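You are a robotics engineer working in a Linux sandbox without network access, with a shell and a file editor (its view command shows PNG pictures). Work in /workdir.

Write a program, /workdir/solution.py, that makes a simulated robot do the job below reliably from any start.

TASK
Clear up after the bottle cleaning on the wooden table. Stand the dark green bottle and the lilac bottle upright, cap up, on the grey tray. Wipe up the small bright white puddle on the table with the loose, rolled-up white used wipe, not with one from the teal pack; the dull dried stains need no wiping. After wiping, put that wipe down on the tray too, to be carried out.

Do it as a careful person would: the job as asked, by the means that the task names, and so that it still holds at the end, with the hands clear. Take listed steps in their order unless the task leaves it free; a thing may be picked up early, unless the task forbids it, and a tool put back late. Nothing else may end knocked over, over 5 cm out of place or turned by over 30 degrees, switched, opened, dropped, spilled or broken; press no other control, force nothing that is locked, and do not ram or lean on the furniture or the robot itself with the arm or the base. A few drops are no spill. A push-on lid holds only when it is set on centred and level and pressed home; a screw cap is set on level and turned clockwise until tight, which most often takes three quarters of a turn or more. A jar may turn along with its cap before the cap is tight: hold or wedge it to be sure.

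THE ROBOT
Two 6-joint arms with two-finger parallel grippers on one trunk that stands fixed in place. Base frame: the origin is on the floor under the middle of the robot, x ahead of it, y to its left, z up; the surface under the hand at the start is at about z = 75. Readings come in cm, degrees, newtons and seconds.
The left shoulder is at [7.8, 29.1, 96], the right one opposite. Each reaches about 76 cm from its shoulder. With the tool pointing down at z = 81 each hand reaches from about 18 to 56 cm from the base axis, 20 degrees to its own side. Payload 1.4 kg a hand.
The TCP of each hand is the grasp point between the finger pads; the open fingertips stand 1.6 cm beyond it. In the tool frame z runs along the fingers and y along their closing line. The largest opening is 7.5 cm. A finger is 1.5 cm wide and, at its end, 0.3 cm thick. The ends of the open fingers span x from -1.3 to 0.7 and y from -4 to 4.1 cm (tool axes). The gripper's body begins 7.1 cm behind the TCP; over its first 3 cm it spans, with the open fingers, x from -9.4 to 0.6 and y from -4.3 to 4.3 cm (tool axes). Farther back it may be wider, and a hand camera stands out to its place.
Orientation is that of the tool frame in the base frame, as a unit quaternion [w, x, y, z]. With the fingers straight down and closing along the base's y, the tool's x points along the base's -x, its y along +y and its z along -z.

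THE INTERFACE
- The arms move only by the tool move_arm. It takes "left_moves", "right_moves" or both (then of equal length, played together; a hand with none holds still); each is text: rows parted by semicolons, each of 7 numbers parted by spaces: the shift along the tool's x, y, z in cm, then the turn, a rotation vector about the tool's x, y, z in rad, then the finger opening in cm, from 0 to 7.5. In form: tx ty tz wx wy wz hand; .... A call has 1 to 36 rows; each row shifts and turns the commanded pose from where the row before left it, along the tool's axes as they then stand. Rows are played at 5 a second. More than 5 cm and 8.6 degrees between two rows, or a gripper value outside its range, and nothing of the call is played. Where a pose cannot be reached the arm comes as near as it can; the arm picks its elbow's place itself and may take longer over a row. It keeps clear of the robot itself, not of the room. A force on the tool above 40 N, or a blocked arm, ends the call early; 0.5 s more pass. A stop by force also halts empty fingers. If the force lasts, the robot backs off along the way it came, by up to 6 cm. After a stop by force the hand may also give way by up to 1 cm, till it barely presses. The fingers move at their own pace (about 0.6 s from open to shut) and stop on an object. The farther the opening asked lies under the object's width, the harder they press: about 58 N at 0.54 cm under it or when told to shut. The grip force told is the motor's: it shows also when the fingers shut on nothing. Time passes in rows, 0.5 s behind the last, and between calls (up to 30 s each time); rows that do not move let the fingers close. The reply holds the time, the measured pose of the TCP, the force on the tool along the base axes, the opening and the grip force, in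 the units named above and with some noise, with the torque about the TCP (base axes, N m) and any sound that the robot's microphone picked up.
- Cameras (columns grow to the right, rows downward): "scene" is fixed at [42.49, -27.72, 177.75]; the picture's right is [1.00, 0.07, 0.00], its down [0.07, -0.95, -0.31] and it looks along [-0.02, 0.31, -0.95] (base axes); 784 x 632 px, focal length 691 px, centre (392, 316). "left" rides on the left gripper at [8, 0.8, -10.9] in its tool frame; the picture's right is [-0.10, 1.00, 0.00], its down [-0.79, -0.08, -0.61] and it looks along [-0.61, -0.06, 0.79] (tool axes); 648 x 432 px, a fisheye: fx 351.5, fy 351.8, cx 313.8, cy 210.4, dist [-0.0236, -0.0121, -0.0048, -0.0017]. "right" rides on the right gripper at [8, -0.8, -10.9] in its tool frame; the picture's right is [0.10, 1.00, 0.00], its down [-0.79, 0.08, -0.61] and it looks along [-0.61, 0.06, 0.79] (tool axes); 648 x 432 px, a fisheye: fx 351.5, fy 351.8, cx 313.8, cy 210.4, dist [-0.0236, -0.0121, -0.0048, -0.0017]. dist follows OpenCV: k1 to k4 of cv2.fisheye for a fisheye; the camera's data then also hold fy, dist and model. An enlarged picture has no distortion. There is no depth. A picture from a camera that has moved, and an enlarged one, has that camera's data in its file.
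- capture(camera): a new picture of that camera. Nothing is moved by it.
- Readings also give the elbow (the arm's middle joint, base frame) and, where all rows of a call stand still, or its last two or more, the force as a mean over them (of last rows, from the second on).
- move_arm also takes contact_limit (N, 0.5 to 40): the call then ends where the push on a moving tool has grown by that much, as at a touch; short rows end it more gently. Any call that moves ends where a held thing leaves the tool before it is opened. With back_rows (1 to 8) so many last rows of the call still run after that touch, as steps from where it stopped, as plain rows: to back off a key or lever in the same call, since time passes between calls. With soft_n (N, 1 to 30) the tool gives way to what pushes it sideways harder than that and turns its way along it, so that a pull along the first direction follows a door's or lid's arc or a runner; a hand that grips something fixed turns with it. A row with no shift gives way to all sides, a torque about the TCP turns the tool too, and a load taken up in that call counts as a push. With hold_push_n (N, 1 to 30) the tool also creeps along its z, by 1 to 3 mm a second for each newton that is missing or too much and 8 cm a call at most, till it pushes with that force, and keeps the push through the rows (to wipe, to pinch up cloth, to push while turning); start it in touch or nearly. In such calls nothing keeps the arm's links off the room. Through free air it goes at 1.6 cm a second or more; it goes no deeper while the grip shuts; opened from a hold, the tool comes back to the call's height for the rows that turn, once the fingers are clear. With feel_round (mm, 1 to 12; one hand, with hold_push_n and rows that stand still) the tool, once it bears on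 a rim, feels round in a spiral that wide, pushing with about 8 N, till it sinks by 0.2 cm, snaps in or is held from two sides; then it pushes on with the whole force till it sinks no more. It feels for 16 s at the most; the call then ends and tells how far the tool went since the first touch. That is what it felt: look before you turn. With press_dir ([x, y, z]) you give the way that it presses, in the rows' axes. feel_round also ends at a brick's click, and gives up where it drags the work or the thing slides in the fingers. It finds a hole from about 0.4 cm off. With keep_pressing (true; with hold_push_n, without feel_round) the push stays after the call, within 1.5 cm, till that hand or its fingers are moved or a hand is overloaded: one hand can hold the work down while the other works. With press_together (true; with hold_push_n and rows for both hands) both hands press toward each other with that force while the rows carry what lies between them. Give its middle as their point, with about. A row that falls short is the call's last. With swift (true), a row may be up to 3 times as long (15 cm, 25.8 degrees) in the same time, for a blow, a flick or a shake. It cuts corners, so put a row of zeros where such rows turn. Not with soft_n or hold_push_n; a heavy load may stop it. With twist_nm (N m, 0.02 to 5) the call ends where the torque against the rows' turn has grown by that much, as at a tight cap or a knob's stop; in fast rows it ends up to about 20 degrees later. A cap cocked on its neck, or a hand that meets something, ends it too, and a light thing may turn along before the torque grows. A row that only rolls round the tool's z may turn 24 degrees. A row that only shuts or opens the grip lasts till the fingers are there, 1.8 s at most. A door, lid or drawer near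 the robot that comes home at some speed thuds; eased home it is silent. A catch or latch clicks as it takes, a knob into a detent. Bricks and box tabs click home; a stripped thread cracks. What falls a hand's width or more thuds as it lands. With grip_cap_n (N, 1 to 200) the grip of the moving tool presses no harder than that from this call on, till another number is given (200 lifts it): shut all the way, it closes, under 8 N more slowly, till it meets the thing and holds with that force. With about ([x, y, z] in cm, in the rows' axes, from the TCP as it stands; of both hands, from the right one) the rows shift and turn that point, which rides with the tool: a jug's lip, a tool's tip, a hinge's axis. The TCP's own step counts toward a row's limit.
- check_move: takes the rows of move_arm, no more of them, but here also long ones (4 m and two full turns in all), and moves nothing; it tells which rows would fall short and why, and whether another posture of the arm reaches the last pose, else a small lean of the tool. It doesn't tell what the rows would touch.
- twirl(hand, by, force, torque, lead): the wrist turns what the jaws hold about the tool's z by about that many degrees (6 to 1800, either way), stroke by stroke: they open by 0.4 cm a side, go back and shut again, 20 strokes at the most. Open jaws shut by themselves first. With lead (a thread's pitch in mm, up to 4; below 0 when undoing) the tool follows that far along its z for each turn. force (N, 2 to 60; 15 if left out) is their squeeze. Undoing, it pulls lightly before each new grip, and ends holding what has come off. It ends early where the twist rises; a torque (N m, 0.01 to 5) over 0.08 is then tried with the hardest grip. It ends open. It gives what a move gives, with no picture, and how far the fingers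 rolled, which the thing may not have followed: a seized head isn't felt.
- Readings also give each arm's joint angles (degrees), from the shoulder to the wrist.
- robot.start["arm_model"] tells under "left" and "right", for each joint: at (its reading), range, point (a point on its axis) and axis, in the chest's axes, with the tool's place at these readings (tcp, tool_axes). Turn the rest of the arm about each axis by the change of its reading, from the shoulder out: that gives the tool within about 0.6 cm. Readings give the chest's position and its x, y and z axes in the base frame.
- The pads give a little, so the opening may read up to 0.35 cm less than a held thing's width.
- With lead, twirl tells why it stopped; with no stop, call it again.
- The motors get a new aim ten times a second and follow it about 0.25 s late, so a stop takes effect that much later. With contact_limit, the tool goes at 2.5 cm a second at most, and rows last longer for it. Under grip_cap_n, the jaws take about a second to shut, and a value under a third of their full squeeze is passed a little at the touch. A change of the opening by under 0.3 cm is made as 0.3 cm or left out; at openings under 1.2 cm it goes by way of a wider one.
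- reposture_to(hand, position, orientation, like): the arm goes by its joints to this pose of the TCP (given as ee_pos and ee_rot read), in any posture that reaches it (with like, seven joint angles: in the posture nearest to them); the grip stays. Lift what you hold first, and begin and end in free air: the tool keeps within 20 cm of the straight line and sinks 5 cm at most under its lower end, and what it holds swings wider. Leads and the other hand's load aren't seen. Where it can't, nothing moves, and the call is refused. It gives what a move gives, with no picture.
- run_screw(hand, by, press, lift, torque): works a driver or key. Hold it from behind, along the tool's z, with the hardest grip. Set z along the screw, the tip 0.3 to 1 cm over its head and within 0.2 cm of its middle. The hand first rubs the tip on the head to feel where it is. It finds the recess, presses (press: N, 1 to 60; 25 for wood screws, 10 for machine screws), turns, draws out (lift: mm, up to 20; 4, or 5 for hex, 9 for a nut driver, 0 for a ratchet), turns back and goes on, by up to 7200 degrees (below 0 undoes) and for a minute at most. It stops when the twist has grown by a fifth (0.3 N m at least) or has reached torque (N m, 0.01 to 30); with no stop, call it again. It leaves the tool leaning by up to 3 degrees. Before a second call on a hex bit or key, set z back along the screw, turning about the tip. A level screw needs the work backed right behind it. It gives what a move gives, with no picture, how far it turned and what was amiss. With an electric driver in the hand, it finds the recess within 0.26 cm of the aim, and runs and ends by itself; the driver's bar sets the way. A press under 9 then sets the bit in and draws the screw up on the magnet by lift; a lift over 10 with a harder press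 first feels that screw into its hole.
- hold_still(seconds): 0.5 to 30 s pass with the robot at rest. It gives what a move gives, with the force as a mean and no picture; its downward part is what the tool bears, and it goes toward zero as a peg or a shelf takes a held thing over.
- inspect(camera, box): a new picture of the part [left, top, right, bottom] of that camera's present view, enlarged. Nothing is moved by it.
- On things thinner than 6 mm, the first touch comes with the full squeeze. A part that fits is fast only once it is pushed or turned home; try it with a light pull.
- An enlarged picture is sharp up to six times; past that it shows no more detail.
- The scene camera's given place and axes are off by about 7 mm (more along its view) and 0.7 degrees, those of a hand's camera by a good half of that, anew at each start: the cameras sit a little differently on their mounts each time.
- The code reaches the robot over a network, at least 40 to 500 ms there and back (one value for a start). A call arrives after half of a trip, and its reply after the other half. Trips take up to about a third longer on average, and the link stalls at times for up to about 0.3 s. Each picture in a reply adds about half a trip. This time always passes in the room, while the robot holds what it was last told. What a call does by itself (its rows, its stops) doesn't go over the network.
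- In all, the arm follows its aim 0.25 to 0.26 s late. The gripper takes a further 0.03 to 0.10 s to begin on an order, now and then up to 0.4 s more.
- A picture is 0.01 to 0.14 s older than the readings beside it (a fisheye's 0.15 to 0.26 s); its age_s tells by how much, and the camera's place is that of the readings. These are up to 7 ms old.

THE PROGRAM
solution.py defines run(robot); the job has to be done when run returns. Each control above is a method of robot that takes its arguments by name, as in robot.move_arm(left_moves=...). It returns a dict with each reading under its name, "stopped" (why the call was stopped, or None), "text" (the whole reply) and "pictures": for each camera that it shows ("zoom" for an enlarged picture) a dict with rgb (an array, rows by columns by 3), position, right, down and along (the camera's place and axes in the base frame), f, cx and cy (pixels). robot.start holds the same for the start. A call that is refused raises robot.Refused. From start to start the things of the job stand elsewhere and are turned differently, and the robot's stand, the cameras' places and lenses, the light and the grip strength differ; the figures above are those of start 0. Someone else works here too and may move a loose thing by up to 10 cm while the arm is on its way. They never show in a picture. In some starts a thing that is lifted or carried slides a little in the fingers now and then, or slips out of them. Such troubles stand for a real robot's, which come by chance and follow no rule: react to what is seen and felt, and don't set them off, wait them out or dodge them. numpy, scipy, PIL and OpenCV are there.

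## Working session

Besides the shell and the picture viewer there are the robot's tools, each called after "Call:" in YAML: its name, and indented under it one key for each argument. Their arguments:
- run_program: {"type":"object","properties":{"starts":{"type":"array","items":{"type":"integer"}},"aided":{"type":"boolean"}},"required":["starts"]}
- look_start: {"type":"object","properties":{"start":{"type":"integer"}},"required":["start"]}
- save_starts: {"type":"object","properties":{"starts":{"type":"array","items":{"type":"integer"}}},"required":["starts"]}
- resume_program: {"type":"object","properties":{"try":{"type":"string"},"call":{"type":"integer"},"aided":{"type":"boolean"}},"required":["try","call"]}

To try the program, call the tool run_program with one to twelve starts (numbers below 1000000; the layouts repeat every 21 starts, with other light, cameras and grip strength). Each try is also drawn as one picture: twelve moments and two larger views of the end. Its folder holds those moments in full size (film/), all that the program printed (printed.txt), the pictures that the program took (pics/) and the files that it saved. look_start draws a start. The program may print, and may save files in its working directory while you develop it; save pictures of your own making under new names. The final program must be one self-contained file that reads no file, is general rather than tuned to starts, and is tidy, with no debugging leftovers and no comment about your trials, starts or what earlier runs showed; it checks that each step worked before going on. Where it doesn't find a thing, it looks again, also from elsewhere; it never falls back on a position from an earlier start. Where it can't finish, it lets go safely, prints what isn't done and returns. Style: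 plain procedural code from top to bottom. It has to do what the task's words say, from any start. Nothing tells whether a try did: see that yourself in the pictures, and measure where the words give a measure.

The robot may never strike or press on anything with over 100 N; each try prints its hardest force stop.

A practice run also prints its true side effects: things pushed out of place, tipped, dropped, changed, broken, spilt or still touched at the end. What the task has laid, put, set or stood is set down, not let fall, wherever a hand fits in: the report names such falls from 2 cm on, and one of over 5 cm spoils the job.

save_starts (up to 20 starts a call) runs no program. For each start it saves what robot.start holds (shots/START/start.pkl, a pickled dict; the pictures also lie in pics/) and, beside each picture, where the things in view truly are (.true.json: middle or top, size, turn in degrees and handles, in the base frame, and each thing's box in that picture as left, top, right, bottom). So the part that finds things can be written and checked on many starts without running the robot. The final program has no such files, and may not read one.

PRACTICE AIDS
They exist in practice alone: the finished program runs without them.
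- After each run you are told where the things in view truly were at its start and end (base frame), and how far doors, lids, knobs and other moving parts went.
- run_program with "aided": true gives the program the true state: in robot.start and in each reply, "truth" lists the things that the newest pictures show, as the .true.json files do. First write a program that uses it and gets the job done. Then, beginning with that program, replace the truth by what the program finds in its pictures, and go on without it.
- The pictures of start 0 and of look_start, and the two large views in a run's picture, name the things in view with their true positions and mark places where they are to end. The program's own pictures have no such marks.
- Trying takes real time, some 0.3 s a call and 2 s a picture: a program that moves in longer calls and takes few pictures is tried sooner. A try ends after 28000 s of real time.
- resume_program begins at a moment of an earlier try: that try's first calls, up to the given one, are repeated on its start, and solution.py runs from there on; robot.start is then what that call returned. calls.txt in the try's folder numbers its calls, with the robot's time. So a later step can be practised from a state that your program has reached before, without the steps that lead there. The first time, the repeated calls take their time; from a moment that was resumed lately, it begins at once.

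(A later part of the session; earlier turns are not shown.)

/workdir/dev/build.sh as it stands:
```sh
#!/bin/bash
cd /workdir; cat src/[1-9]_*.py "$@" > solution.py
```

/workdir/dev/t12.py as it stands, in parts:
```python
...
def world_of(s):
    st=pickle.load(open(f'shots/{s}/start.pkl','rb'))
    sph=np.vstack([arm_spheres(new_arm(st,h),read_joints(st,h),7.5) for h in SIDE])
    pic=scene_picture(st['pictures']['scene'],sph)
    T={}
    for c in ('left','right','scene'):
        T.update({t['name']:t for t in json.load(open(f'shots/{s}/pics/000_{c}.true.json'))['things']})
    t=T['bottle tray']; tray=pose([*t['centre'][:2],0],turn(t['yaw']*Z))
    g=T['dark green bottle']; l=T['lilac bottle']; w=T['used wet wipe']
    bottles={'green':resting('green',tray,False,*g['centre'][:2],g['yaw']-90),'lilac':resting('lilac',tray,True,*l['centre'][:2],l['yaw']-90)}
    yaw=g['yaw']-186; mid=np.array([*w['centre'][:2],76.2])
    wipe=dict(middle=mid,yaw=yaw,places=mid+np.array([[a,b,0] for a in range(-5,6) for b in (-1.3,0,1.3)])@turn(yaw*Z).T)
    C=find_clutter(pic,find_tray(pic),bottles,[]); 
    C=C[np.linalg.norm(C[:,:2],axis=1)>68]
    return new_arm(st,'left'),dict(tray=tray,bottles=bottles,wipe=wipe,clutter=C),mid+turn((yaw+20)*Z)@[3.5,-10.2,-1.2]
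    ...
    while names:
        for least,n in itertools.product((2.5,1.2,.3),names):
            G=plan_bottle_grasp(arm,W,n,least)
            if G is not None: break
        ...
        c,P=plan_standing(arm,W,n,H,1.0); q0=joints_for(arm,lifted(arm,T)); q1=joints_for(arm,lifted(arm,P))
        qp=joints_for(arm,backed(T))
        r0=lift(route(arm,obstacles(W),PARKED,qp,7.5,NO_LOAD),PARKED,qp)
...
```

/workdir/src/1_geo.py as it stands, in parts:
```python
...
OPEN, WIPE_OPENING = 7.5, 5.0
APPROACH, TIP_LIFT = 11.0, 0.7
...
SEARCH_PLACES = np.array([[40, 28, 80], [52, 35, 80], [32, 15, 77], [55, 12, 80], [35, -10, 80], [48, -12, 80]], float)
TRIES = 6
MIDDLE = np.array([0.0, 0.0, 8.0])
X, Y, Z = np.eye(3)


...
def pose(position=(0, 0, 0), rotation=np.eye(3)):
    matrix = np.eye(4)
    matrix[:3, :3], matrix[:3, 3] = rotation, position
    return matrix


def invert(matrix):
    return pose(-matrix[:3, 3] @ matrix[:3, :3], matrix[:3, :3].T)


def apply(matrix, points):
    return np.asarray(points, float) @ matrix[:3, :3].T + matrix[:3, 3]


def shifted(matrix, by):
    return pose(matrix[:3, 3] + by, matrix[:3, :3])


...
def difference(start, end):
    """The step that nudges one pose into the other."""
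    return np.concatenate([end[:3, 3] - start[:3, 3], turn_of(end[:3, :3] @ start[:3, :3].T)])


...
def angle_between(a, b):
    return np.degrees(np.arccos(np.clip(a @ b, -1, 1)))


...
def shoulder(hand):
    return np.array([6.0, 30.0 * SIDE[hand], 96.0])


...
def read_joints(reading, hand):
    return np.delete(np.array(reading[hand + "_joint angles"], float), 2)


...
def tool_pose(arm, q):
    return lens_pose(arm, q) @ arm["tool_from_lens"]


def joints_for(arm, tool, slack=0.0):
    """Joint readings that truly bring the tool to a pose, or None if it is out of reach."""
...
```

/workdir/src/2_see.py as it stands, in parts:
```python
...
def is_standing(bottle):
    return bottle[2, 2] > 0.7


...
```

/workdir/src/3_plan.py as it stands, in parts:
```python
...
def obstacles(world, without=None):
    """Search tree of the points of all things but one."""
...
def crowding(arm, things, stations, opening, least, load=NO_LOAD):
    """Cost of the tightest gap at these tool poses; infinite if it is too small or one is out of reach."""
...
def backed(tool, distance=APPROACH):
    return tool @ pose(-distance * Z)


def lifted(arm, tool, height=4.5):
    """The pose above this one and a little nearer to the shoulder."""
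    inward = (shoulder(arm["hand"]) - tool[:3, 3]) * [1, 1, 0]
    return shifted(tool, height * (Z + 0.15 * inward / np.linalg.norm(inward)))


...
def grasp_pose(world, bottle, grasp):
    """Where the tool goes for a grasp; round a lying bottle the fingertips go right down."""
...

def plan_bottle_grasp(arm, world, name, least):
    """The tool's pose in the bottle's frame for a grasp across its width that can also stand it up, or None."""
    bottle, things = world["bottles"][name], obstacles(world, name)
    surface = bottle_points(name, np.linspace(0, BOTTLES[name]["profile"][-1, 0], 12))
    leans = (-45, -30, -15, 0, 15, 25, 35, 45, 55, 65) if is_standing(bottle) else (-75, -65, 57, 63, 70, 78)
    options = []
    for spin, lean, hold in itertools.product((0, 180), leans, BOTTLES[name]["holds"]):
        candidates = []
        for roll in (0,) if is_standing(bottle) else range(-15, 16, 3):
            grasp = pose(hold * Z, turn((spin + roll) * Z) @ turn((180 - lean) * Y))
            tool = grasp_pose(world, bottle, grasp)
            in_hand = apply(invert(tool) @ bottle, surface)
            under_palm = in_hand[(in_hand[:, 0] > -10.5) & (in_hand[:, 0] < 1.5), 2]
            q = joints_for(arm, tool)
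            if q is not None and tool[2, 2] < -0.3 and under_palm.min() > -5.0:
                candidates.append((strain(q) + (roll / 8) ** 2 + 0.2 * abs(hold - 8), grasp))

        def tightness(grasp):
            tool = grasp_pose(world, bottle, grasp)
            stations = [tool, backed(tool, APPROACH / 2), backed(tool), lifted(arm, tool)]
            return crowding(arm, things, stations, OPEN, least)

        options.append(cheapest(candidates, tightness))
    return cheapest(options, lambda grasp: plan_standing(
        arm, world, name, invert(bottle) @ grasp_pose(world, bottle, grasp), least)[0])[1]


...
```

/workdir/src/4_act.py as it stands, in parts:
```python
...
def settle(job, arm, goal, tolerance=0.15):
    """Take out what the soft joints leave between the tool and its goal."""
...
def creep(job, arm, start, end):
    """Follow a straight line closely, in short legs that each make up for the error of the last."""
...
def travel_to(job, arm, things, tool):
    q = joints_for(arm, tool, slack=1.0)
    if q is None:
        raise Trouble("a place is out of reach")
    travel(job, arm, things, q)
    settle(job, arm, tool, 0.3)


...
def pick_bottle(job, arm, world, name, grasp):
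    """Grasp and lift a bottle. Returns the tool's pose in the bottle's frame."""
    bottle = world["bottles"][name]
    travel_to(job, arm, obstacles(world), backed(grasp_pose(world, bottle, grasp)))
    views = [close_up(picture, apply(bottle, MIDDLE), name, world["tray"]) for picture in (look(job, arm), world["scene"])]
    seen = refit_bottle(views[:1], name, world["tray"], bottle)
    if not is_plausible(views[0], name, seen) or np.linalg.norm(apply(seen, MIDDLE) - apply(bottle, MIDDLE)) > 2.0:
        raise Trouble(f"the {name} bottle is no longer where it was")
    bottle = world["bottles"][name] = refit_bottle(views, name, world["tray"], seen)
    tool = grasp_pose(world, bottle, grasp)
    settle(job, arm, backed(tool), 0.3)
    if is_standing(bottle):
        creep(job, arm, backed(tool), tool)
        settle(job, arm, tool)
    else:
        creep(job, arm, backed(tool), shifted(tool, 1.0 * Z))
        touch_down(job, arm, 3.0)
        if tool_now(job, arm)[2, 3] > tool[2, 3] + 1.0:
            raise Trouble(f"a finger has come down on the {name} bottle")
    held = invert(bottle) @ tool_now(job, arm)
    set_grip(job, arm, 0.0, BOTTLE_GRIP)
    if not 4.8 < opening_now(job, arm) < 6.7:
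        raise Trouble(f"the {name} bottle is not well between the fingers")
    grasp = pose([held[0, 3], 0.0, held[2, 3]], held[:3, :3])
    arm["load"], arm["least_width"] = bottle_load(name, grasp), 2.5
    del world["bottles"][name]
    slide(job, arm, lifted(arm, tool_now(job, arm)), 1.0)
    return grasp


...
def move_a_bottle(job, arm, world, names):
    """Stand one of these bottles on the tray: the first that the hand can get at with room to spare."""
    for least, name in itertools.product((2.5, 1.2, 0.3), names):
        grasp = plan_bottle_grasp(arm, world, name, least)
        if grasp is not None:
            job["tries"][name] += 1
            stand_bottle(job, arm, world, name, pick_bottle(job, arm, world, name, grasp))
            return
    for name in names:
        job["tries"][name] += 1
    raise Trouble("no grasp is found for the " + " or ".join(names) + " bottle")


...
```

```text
  lilac 2.5 h11.0 lean25 roll0 [  8.  22. 105.  50. 115.  83.] gap8.5 -> [42. -5.] [44. 43. 73. 39. 90. -1.] 0.1 (3, 0, 0) (3, 0, 6)
  wipe [ 12.  26. 125.  29.  90.  -8.] tilt0 [ 24.  36. 106.  37.  90.  19.] [30. -6.] [ 60.  55.  71.  54.  90. -40.] tilt0 3s
-- 2 [ 40. -20.]
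  green 2.5 h7.5 lean63 roll-9 [ 5. 73. 45. 58. 62. 80.] gap5.4 -> [ 48. -20.] [ 56.  60.  70.  -9. 118.  16.] 0.1 (3, 0, 6) (3, 6, 13)
  lilac 2.5 h11.0 lean35 roll0 [  6.  32.  92.  58. 125.  94.] gap9.0 -> [ 34. -23.] [62. 59. 47. 39. 91.  2.] 0.7 (3, 0, 0) (3, 0, 6)
  wipe [ 21.  28. 121.  31.  90.   1.] tilt0 [31. 40. 99. 40. 90. 26.] [ 33. -13.] [51. 60. 63. 45. 81. 52.] tilt15 3s
-- 3 [42. -7.]
  green 2.5 h9.0 lean-65 roll9 [   2.   61.   59.   57.   64. -104.] gap6.6 -> [ 30. -10.] [37. 57. 85. 42. 25. 86.] 1.3 (3, 0, 6) (3, 6, 0)
  lilac 2.5 h10.0 lean45 roll0 [-11.  17. 126.  -8.  97.   7.] gap8.4 -> [49. -3.] [36. 37. 94.  4. 84. -6.] 0.0 (3, 0, 0) (3, 0, 6)
  wipe [  2.  25. 126.  29.  90. -18.] tilt0 [ 17.  33. 112.  35.  90.  12.] [34. -1.] [ 40.  38. 105.  24.  83.  61.] tilt15 2s
-- 4 [ 40. -20.]
  green 2.5 h9.0 lean70 roll-9 [ 5. 70. 48. 57. 69. 81.] gap4.8 -> [ 51. -20.] [ 54.  61.  70. -18. 118.  11.] 0.1 (3, 0, 0) (3, 6, 13)
  lilac 2.5 h10.0 lean45 roll0 [ 30.  20. 121.  -1. 113.  25.] gap9.6 -> [ 37. -23.] [59. 53. 65. 17. 90. -0.] 0.1 (3, 0, 0) (3, 0, 0)
  wipe [ 21.  28. 121.  31.  90.   1.] tilt0 [31. 40. 99. 40. 90. 26.] [ 33. -13.] [51. 60. 63. 45. 81. 52.] tilt15 1s
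-- 5 [ 40. -25.]
  green 2.5 h9.0 lean70 roll-9 [11. 72. 44. 56. 70. 87.] gap5.5 -> [ 48. -25.] [ 60.  68.  56. -10. 123.  14.] 0.3 (3, 0, 0) (3, 6, 13)
  lilac 2.5 h11.0 lean35 roll0 [ 24.  26. 102.  55. 125.  95.] gap9.4 -> [ 37. -19.] [57. 53. 57. 34. 89. -2.] 1.4 (3, 0, 0) (3, 0, 6)
  wipe [ 28.  32. 115.  33.  90.   8.] tilt0 [37. 46. 90. 45. 90. 32.] [ 30. -18.] [ 68.  57.  69.  39.  89. -92.] tilt15 3s
-- 6 [ 40. -20.]
  green 2.5 h9.0 lean70 roll-9 [ 5. 70. 48. 57. 69. 81.] gap5.7 -> [ 51. -20.] [ 54.  61.  70. -18. 118.  11.] 0.1 (3, 0, 0) (3, 6, 13)
  lilac 2.5 h10.0 lean45 roll0 [  1.   1. 144.  -4. 115.  27.] gap8.2 -> [ 37. -23.] [59. 53. 65. 17. 90. -0.] 0.1 (3, 0, 0) (3, 0, 0)
  wipe [ 21.  28. 121.  31.  90.   1.] tilt0 [31. 40. 99. 40. 90. 26.] [ 33. -13.] [51. 60. 63. 45. 81. 52.] tilt15 3s
-- 7 [ 45. -16.]
  green 2.5 h9.0 lean70 roll-9 [ 5. 70. 48. 57. 69. 81.] gap5.7 -> [ 53. -20.] [ 49.  60.  74. -23. 100.   4.] 0.0 (3, 0, 0) (3, 13, 0)
  lilac 2.5 h10.0 lean45 roll0 [ 11.  28. 105.  51. 135.  95.] gap8.6 -> [ 35. -20.] [ 57.  47.  76.  13.  77. -13.] 0.1 (3, 0, 6) (3, 0, 6)
  wipe [ 21.  28. 121.  31.  90.   1.] tilt0 [31. 40. 99. 40. 90. 26.] [36. -8.] [48. 68. 46. 67. 90. 48.] tilt0 3s
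-- 8 [ 40. -20.]
  green 2.5 h9.0 lean70 roll-9 [ 5. 70. 48. 57. 69. 81.] gap5.7 -> [ 51. -20.] [ 54.  61.  70. -18. 118.  11.] 0.1 (3, 0, 0) (3, 6, 13)
  lilac 2.5 h10.0 lean45 roll0 [-13.   2. 143.  -4.  65. -28.] gap7.4 -> [ 37. -23.] [59. 53. 65. 17. 90. -0.] 0.1 (3, 0, 0) (3, 0, 0)
  wipe [ 21.  28. 121.  31.  90.   1.] tilt0 [31. 40. 99. 40. 90. 26.] [ 33. -13.] [51. 60. 63. 45. 81. 52.] tilt15 3s
-- 9 [ 52. -21.]
  green 2.5 h9.0 lean70 roll-9 [ 5. 70. 48. 57. 69. 81.] gap2.9 -> [ 51. -24.] [ 53.  65.  63. -17. 103.   5.] 0.4 (3, 0, 0) (3, 13, 6)
  lilac 2.5 h11.0 lean35 roll0 [ 28.  39.  81.  59. 125.  87.] gap8.5 -> [ 49. -12.] [ 43.  62.  42.  43.  80. -14.] 3.0 (3, 0, 0) (3, 0, 6)
  wipe [ 21.  28. 121.  31.  90.   1.] tilt0 [31. 40. 99. 40. 90. 26.] [ 42. -14.] [ 55.  67.  49.  49.  91. -85.] tilt15 2s
-- 10 [ 40. -20.]
  green 2.5 h7.5 lean63 roll-9 [ 5. 73. 45. 58. 62. 80.] gap5.4 -> [ 48. -20.] [ 56.  60.  70.  -9. 118.  16.] 0.1 (3, 0, 6) (3, 6, 13)
  lilac 2.5 h10.0 lean45 roll0 [-17.  33.  97.  48.  45. -86.] gap9.0 -> [ 32. -26.] [64. 53. 65. 18. 82. -8.] 0.1 (3, 0, 0) (3, 0, 6)
  wipe [ 21.  28. 121.  31.  90.   1.] tilt0 [31. 40. 99. 40. 90. 26.] [ 33. -16.] [54. 59. 64. 42. 86. 74.] tilt15 3s
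-- 11 [ 46. -22.]
  green 2.5 h9.0 lean70 roll-9 [11. 72. 44. 56. 70. 87.] gap5.5 -> [ 54. -18.] [ 54.  67.  56.  -6. 131.  19.] 0.3 (3, 0, 0) (3, 6, 13)
  lilac 2.5 h10.0 lean55 roll0 [ 16.  17. 126.  13. 141.  61.] gap5.7 -> [ 39. -28.] [61. 60. 58.  7. 91.  0.] 0.2 (3, 0, 6) (3, 0, 6)
  wipe [ 28.  32. 115.  33.  90.   8.] tilt0 [36. 44. 92. 44. 90. 46.] [ 36. -18.] [54. 66. 52. 48. 91. 94.] tilt15 3s
-- 12 [ 44. -18.]
  green 2.5 h9.0 lean70 roll-9 [ 5. 70. 48. 57. 69. 81.] gap5.7 -> [ 53. -19.] [ 52.  61.  70. -19. 116.  10.] 0.1 (3, 0, 0) (3, 6, 13)
  lilac 2.5 h10.0 lean45 roll0 [-20.  13. 129.   2.  60. -35.] gap9.8 -> [ 36. -24.] [61. 54. 64. 17. 91.  1.] 0.1 (3, 0, 0) (3, 0, 0)
  wipe [ 21.  28. 121.  31.  90.   1.] tilt0 [31. 40. 99. 40. 90. 26.] [ 38. -14.] [48. 64. 56. 47. 85. 69.] tilt15 2s
-- 13 [ 47. -14.]
  green 2.5 h9.0 lean-65 roll6 [ 13.  67.  47.  60.  65. -91.] gap5.9 -> [ 33. -20.] [ 44.  71.  57.  35.  26. 109.] 2.9 (3, 0, 0) (3, 0, 6)
NO GRASP ['lilac']
  wipe [ 21.  28. 121.  31.  90.   1.] tilt0 [ 30.  39. 101.  39.  90.  40.] [ 37. -10.] [46. 61. 60. 48. 80. 47.] tilt15 1s
-- 14 [42. -6.]
  green 2.5 h9.0 lean70 roll-12 [-6. 68. 51. 57. 67. 69.] gap5.3 -> [ 52. -14.] [ 44.  51.  93. -33.  92.   1.] 0.0 (3, 0, 0) (3, 6, 13)
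  lilac 2.5 h10.0 lean45 roll0 [  3.  10. 134.  -0. 119.  33.] gap8.6 -> [46. -1.] [ 36.  31. 104.   0.  84.  -6.] 0.0 (3, 0, 0) (3, 0, 6)
  wipe [  2.  25. 126.  29.  90. -18.] tilt0 [ 17.  33. 112.  35.  90.  12.] [33. -6.] [ 57.  57.  66.  56.  90. -43.] tilt0 2s
-- 15 [ 40. -12.]
  green 2.5 h9.0 lean70 roll-9 [-0. 70. 47. 59. 68. 75.] gap5.7 -> [ 52. -15.] [ 50.  53.  87. -28. 115.  10.] 0.0 (3, 0, 6) (3, 6, 13)
  lilac 2.5 h10.0 lean45 roll0 [-27.  42.  82.  49.  45. -80.] gap8.3 -> [ 38. -16.] [54. 40. 90.  6. 86. -4.] 0.0 (3, 0, 0) (3, 0, 6)
  wipe [ 12.  26. 125.  29.  90.  -8.] tilt0 [ 23.  36. 108.  36.  90.  33.] [33. -6.] [ 60.  41. 100.  25.  93. -80.] tilt15 2s
-- 16 [57.  0.]
  green 2.5 h9.0 lean63 roll0 [-28.  41. 110.  28.  63.  92.] gap3.3 -> [61. -4.] [ 36.  54.  78. -14. 109.  10.] 0.0 (3, 0, 0) (3, 6, 13)
  lilac 2.5 h10.0 lean45 roll0 [ 14.   3. 141.   7. 126.  46.] gap8.2 -> [59. 10.] [19. 41. 86.  8. 82. -8.] 0.0 (3, 0, 0) (3, 0, 0)
  wipe [  6.  31. 129.  42.  78.  28.] tilt25 [  6.  37. 116.  40.  69.  57.] [51. -0.] [ 46.  60.  70.  34. 115. -90.] tilt29 1s
-- 17 [ 43. -11.]
  lilac 2.5 h8.0 lean65 roll0 [-22.  39. 110. -16.  39. -35.] gap7.3 -> [ 54. -12.] [ 44.  54.  84. -22. 103.   6.] 0.0 (3, 0, 0) (3, 6, 6)
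  green 2.5 h9.0 lean70 roll-9 [-0. 70. 47. 59. 68. 75.] gap5.7 -> [ 42. -16.] [ 52.  43. 108. -41.  88.  -1.] 0.5 (3, 0, 0) (3, 0, 22)
  wipe [ 12.  26. 125.  29.  90.  -8.] tilt0 [ 24.  36. 106.  37.  90.  19.] [34. -6.] [46. 51. 79. 50. 90. 86.] tilt0 2s
-- 18 [ 41. -12.]
  green 2.5 h9.0 lean-65 roll6 [  7.  65.  51.  61.  64. -97.] gap3.4 -> [ 32. -17.] [ 42.  65.  70.  33.  26. 105.] 1.4 (3, 0, 6) (3, 13, 0)
  lilac 2.5 h10.0 lean45 roll0 [-17.  36.  92.  34.  48. -65.] gap7.6 -> [48. -8.] [42. 41. 87.  7. 88. -2.] 0.0 (3, 0, 0) (3, 0, 6)
  wipe [ 12.  26. 125.  29.  90.  -8.] tilt0 [ 24.  36. 106.  37.  90.  19.] [30. -7.] [52. 47. 85. 48. 90. 92.] tilt0 2s
-- 19 [42. -9.]
  lilac 2.5 h10.0 lean45 roll0 [-22.  19. 124.  -7.  96.   6.] gap3.1 -> [50. -3.] [35. 40. 89.  7. 83. -7.] 0.0 (3, 0, 0) (3, 6, 0)
NO GRASP ['green']
  wipe [  2.  25. 126.  29.  90. -18.] tilt0 [ 17.  33. 112.  35.  90.  12.] [33. -6.] [54. 60. 61. 59. 90. -6.] tilt0 1s
-- 20 [ 47. -19.]
  green 2.5 h9.0 lean-65 roll6 [ 13.  67.  47.  60.  65. -91.] gap5.5 -> [ 33. -21.] [ 45.  72.  55.  35.  26. 110.] 4.2 (3, 0, 0) (3, 0, 6)
  lilac 2.5 h10.0 lean45 roll0 [  8.  39.  86.  49. 135.  82.] gap8.5 -> [ 51. -14.] [44. 57. 58. 20. 90. -0.] 0.1 (3, 0, 0) (3, 0, 6)
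  wipe [ 21.  28. 121.  31.  90.   1.] tilt0 [31. 40. 99. 40. 90. 26.] [ 36. -14.] [52. 55. 73. 37. 90. 92.] tilt15 2s
```

```bash
cd /workdir && python3 - <<'EOF'
s=open('src/3_plan.py').read()
s=s.replace('''def lifted(arm, tool, height=4.5):
    """The pose above this one and a little nearer to the shoulder."""
    inward = (shoulder(arm["hand"]) - tool[:3, 3]) * [1, 1, 0]
    return shifted(tool, height * (Z + 0.15 * inward / np.linalg.norm(inward)))
''','''def lifted(arm, tool, height=4.5, slant=0.15):
    """The pose above this one and a little nearer to the shoulder."""
    inward = (shoulder(arm["hand"]) - tool[:3, 3]) * [1, 1, 0]
    return shifted(tool, height * (Z + slant * inward / np.linalg.norm(inward)))
''')
s=s.replace('''def plan_bottle_grasp(arm, world, name, least):''','''def way_in(arm, bottle, tool):
    """The pose from which the hand takes a last look at a bottle, and the one from which it goes straight in."""
    if is_standing(bottle):
        return backed(tool), backed(tool, APPROACH / 2)
    return lifted(arm, backed(tool, 5.5), 5.0, 0.6), backed(tool, 5.5)


def plan_bottle_grasp(arm, world, name, least, lying_leans):''')
s=s.replace("else (-75, -65, 57, 63, 70, 78)","else lying_leans")
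s=s.replace('''            stations = [tool, backed(tool, APPROACH / 2), backed(tool), lifted(arm, tool)]
            return crowding(arm, things, stations, OPEN, least)
''','''            return crowding(arm, things, [tool, *way_in(arm, bottle, tool), lifted(arm, tool)], OPEN, least)
''')
open('src/3_plan.py','w').write(s)
s=open('src/4_act.py').read()
s=s.replace("travel_to(job, arm, obstacles(world), backed(grasp_pose(world, bottle, grasp)))","travel_to(job, arm, obstacles(world), way_in(arm, bottle, grasp_pose(world, bottle, grasp))[0])")
s=s.replace('''    settle(job, arm, backed(tool), 0.3)
    if is_standing(bottle):
        creep(job, arm, backed(tool), tool)
        settle(job, arm, tool)
    else:
        creep(job, arm, backed(tool), shifted(tool, 1.0 * Z))
''','''    far, near = way_in(arm, bottle, tool)
    settle(job, arm, far, 0.3)
    creep(job, arm, far, near)
    if is_standing(bottle):
        creep(job, arm, near, tool)
        settle(job, arm, tool)
    else:
        creep(job, arm, near, shifted(tool, 1.0 * Z))
''')
s=s.replace('''    for least, name in itertools.product((2.5, 1.2, 0.3), names):
        grasp = plan_bottle_grasp(arm, world, name, least)
''','''    for (least, leans), name in itertools.product(GRASP_DEMANDS, names):
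        grasp = plan_bottle_grasp(arm, world, name, least, leans)
''')
open('src/4_act.py','w').write(s)
g=open('src/1_geo.py').read()
g=g.replace('TRIES = 6\n','TRIES = 6\n# Gap to other things and leans from a lying bottle\'s axis that a grasp may have, from best to worst.\nGRASP_DEMANDS = [(3.0, (57, 63, 70)), (1.5, (57, 63, 70, 78)), (1.5, (-75, -65, 85)), (0.3, (-75, -65, 63, 70, 78))]\n')
open('src/1_geo.py','w').write(g)
t=open('dev/t12.py').read()
t=t.replace("for least,n in itertools.product((2.5,1.2,.3),names):","for (least,leans),n in itertools.product(GRASP_DEMANDS,names):").replace("W,n,least)","W,n,least,leans)").replace("joints_for(arm,backed(T))","joints_for(arm,way_in(arm,B,T)[0])").replace("C=C[np.linalg.norm(C[:,:2],axis=1)>68]","C=C[(np.linalg.norm(C[:,:2],axis=1)>68)&(np.linalg.norm(C[:,:2]-l['centre'][:2],axis=1)>8)&(np.linalg.norm(C[:,:2]-g['centre'][:2],axis=1)>12)]")
open('dev/t12.py','w').write(t)
EOF
cat > dev/log.py <<'EOF'


# ---- dev logging
import pickle, time, functools, traceback
np.set_printoptions(suppress=True, precision=2, linewidth=200)
LOG = open('log.txt', 'w')
DEV = {'n': 0, 'truth': {}, 'k': 0, 'depth': 0}
def log(*a): print(' ' * DEV['depth'], *a, file=LOG, flush=True)
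def keep(name, v):
    DEV['k'] += 1; pickle.dump(v, open('%02d_%s.pkl' % (DEV['k'], name), 'wb'))
class Spy:
    def __init__(self, robot): self.r = robot; self.start = robot.start; self.Refused = robot.Refused
    def __getattr__(self, name):
        def call(**kw):
            DEV['n'] += 1
            r = getattr(self.r, name)(**kw)
            for t in r.get('truth') or []:
                if isinstance(t, dict): DEV['truth'][t['name']] = t
            if name == 'move_arm' and 'left_moves' in kw and 'job' in DEV:
                T = tool_pose(DEV['job']['arms']['left'], read_joints(r, 'left'))
                log('#%d t%.0f n%d' % (DEV['n'], r['clock'], kw['left_moves'].count(';') + 1), T[:3, 3], 'F', np.array(r['left_ft_force']), 'w', r['left_gripper_width'], r['stopped'] or '')
            elif name in ('capture', 'inspect'): log('#%d' % DEV['n'], name, kw)
            return r
        return call
def brief(v):
    if isinstance(v, np.ndarray) and v.shape == (4, 4): return 'P%s z%s y%s' % (v[:3, 3], v[:3, 2], v[:3, 1])
    if isinstance(v, dict) and 'middle' in v: return '%s %.1fx%.1f yaw %.0f' % (v['middle'], v['length'], v['width'], v['yaw'])
    if isinstance(v, dict): return ''
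    if isinstance(v, tuple): return ' '.join(map(brief, v))
    if isinstance(v, np.ndarray) and v.size > 8: return 'n=%d' % len(v)
    return str(v)
def traced(name):
    f = globals()[name]
    def g(*a, **k):
        if a and isinstance(a[0], dict) and 'robot' in a[0]: DEV['job'] = a[0]
        if name in STEPS: log('>', name, *[x for x in a if isinstance(x, str)])
        DEV['depth'] += 1; t = time.time()
        try: r = f(*a, **k)
        except Trouble as e:
            log('!!', name, e); raise
        finally: DEV['depth'] -= 1
        if name not in STEPS: log('=', name, *[x for x in a if isinstance(x, str)], brief(r), '(%.1fs)' % (time.time() - t))
        if name == 'fit_held':
            B = a[3] @ invert(r); B0 = a[3] @ invert(a[4]); t = DEV['truth'].get({'green': 'dark green bottle', 'lilac': 'lilac bottle'}[a[1]])
            log('HELD', a[1], 'change', difference(B0, B), 'mid', apply(B, MIDDLE), 'tilt %.1f' % angle_between(B[:3, 2], Z), 'true', t and (t['centre'], t['tilt']))
            keep('held', (a, r, t))
        if name == 'calibrate':
            arm = a[1]; log('CAL', len(arm['sightings']), 'base', difference(pose(), arm['base']), 'off', arm['offsets'], 'lens', difference(arm['mount'], arm['lens'])); keep('arm', arm)
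        if name == 'survey': keep('world', r)
        return r
    globals()[name] = g
STEPS = ['calibrate', 'survey', 'pick_bottle', 'stand_bottle', 'pick_wipe', 'rub', 'lay_wipe', 'let_go', 'touch_down', 'creep', 'release', 'travel']
for name in STEPS + ['find_tray', 'find_bottle', 'find_wipe', 'find_puddle', 'find_smears', 'fit_held', 'plan_bottle_grasp', 'grasp_check']:
    if name in globals(): traced(name)
_run = run
def run(robot):
    _run(Spy(robot))
EOF
dev/build.sh; python3 dev/t12.py 0 3 9 13 16 17 19 20 | grep -v wipe; dev/build.sh dev/log.py
```

```text
-- 0 [ 45. -17.]
  lilac 3.0 h10.0 lean45 roll0 [  4.  17. 127.  -8.  88.  -2.] gap9.7 -> [ 47. -11.] [45. 46. 78. 11. 90.  0.] 0.0 (3, 0, 0) (3, 0, 6)
  green 3.0 h9.0 lean70 roll-6 [ 5. 75. 38. 64. 69. 81.] gap5.1 -> [ 38. -27.] [ 59.  53.  87. -30.  84.  -2.] 1.2 (3, 0, 0) (3, 13, 34)
-- 3 [42. -7.]
  lilac 3.0 h10.0 lean45 roll0 [-11.  17. 126.  -8.  97.   7.] gap8.4 -> [49. -3.] [36. 37. 94.  4. 84. -6.] 0.0 (3, 0, 0) (3, 0, 6)
  green 3.0 h9.0 lean70 roll-9 [-6. 72. 43. 63. 68. 69.] gap5.4 -> [ 37. -15.] [ 50.  37. 119. -45.  72.  -7.] 1.2 (3, 0, 0) (3, 22, 34)
-- 9 [ 52. -21.]
  lilac 3.0 h11.0 lean35 roll0 [ 28.  39.  81.  59. 125.  87.] gap7.1 -> [ 46. -15.] [49. 60. 44. 40. 92.  3.] 2.2 (3, 0, 0) (3, 0, 6)
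  green 3.0 h9.0 lean70 roll-6 [ 5. 75. 38. 64. 69. 81.] gap5.1 -> [ 60. -13.] [ 29.  76.  37.   7.  42. -24.] 1.7 (3, 0, 0) (3, 0, 6)
-- 13 [ 47. -14.]
  green 3.0 h9.0 lean70 roll-6 [ 5. 75. 38. 64. 69. 81.] gap5.1 -> [ 53. -19.] [ 49.  59.  74. -23. 102.   5.] 0.1 (3, 0, 6) (3, 6, 6)
  lilac 3.0 h11.0 lean45 roll0 [-17.  33.  95.  27.  51. -55.] gap5.2 -> [ 39. -20.] [56. 48. 71. 15. 87. -3.] 0.1 (3, 0, 0) (3, 0, 6)
-- 16 [57.  0.]
  green 3.0 h9.0 lean63 roll0 [-28.  41. 110.  28.  63.  92.] gap3.3 -> [61. -4.] [ 36.  54.  78. -14. 109.  10.] 0.0 (3, 0, 0) (3, 6, 13)
  lilac 3.0 h10.0 lean45 roll0 [ 14.   3. 141.   7. 126.  46.] gap8.2 -> [59. 10.] [19. 41. 86.  8. 82. -8.] 0.0 (3, 0, 0) (3, 0, 0)
-- 17 [ 43. -11.]
  lilac 3.0 h8.0 lean65 roll0 [-22.  39. 110. -16.  39. -35.] gap7.3 -> [ 54. -12.] [ 44.  54.  84. -22. 103.   6.] 0.0 (3, 0, 0) (3, 6, 6)
  green 3.0 h9.0 lean70 roll-6 [ 0. 75. 38. 66. 69. 75.] gap5.1 -> [ 42. -16.] [ 53.  43. 108. -41.  92.   1.] 0.5 (3, 0, 0) (3, 6, 22)
-- 19 [42. -9.]
  green 3.0 h9.0 lean70 roll-9 [-6. 72. 43. 63. 68. 69.] gap5.4 -> [ 54. -11.] [ 46.  51.  91. -30. 111.   8.] 0.0 (3, 0, 0) (3, 6, 13)
  lilac 3.0 h10.0 lean45 roll0 [-22.  19. 124.  -7.  96.   6.] gap9.6 -> [ 40. -12.] [50. 37. 94.  5. 83. -7.] 0.0 (3, 0, 0) (3, 0, 6)
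-- 20 [ 47. -19.]
  lilac 3.0 h10.0 lean45 roll0 [  8.  39.  86.  49. 135.  82.] gap8.5 -> [ 48. -16.] [49. 56. 60. 19. 93.  3.] 0.1 (3, 0, 0) (3, 6, 6)
  green 3.0 h9.0 lean70 roll-6 [ 5. 75. 38. 64. 69. 81.] gap5.1 -> [ 33. -27.] [ 56.  53.  85. -23.  53. -16.] 1.5 (3, 0, 0) (3, 6, 22)
```

Call:
run_program:
  starts: [0]
  aided: true

```text
start 0: the program ran to its end; ended at 553 s after 341 calls; force stops 0; side effects: none; picture: runs/008_start0/film.png
truly, at the start (base frame, cm): dark green bottle middle [57.3, 14.1, 77.0], turned 166.0 degrees; tray top [45.1, -17.4, 75.4], turned -174.0 degrees; lilac bottle middle [48.8, 26.8, 82.3], turned 83.0 degrees; used wet wipe middle [32.0, 20.2, 75.9], its own corners [[27.1, 21.9, 76.6], [28.8, 20.8, 76.5], [29.5, 22.0, 75.1], [27.2, 23.1, 75.4]], 11% lying open; lilac bottle's flip lid middle [48.8, 26.8, 89.9], turned to -0.0 degrees (shut 0.0, open 150.0); bottle tray middle [45.1, -17.4, 76.1], turned -174.0 degrees; dark green bottle's flip lid middle [59.4, 22.1, 77.0], turned to -0.0 degrees (shut 0.0, open 150.0)
truly, at the end (base frame, cm): dark green bottle middle [37.8, -26.7, 83.4], turned 30.0 degrees; tray top [45.1, -17.4, 75.4], turned -174.0 degrees; lilac bottle middle [46.8, -10.3, 82.7], turned 27.0 degrees; used wet wipe middle [37.2, -11.1, 76.7], its own corners [[41.3, -8.1, 76.8], [39.3, -8.7, 76.8], [39.5, -9.1, 75.4], [41.7, -8.4, 76.0]], 11% lying open; lilac bottle's flip lid middle [46.8, -10.3, 90.3], turned to -0.0 degrees (shut 0.0, open 150.0); dark green bottle's flip lid middle [37.8, -26.7, 91.6], turned to -0.0 degrees (shut 0.0, open 150.0); bottle tray middle [45.1, -17.4, 76.1], turned -174.0 degrees; small trash bin middle [53.0, -50.0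, 83.1], turned -60.0 degrees; dark red bottle's flip lid middle [68.6, 37.5, 91.2], turned to -0.0 degrees (shut 0.0, open 150.0); dark red bottle middle [68.6, 37.5, 83.0], turned -14.0 degrees
truly, parts that move: lilac bottle's flip lid turns from 0 (shut) to 150 (open) degrees: -0 at the start, -0 to -0 on the way, -0 at the end; dark green bottle's flip lid turns from 0 (shut) to 150 (open) degrees: -0 at the start, -0 to -0 on the way, -0 at the end; dark red bottle's flip lid turns from 0 (shut) to 150 (open) degrees: -0 at the start, -0 to -0 on the way, -0 at the end; white bottle's flip lid turns from 0 (shut) to 150 (open) degrees: -0 at the start, -0 to -0 on the way, -0 at the end
Trouble: the wipe is not found
Trouble: the wipe is not found
Trouble: the wipe is not found
Trouble: the wipe is not found
Trouble: the wipe is not found
```

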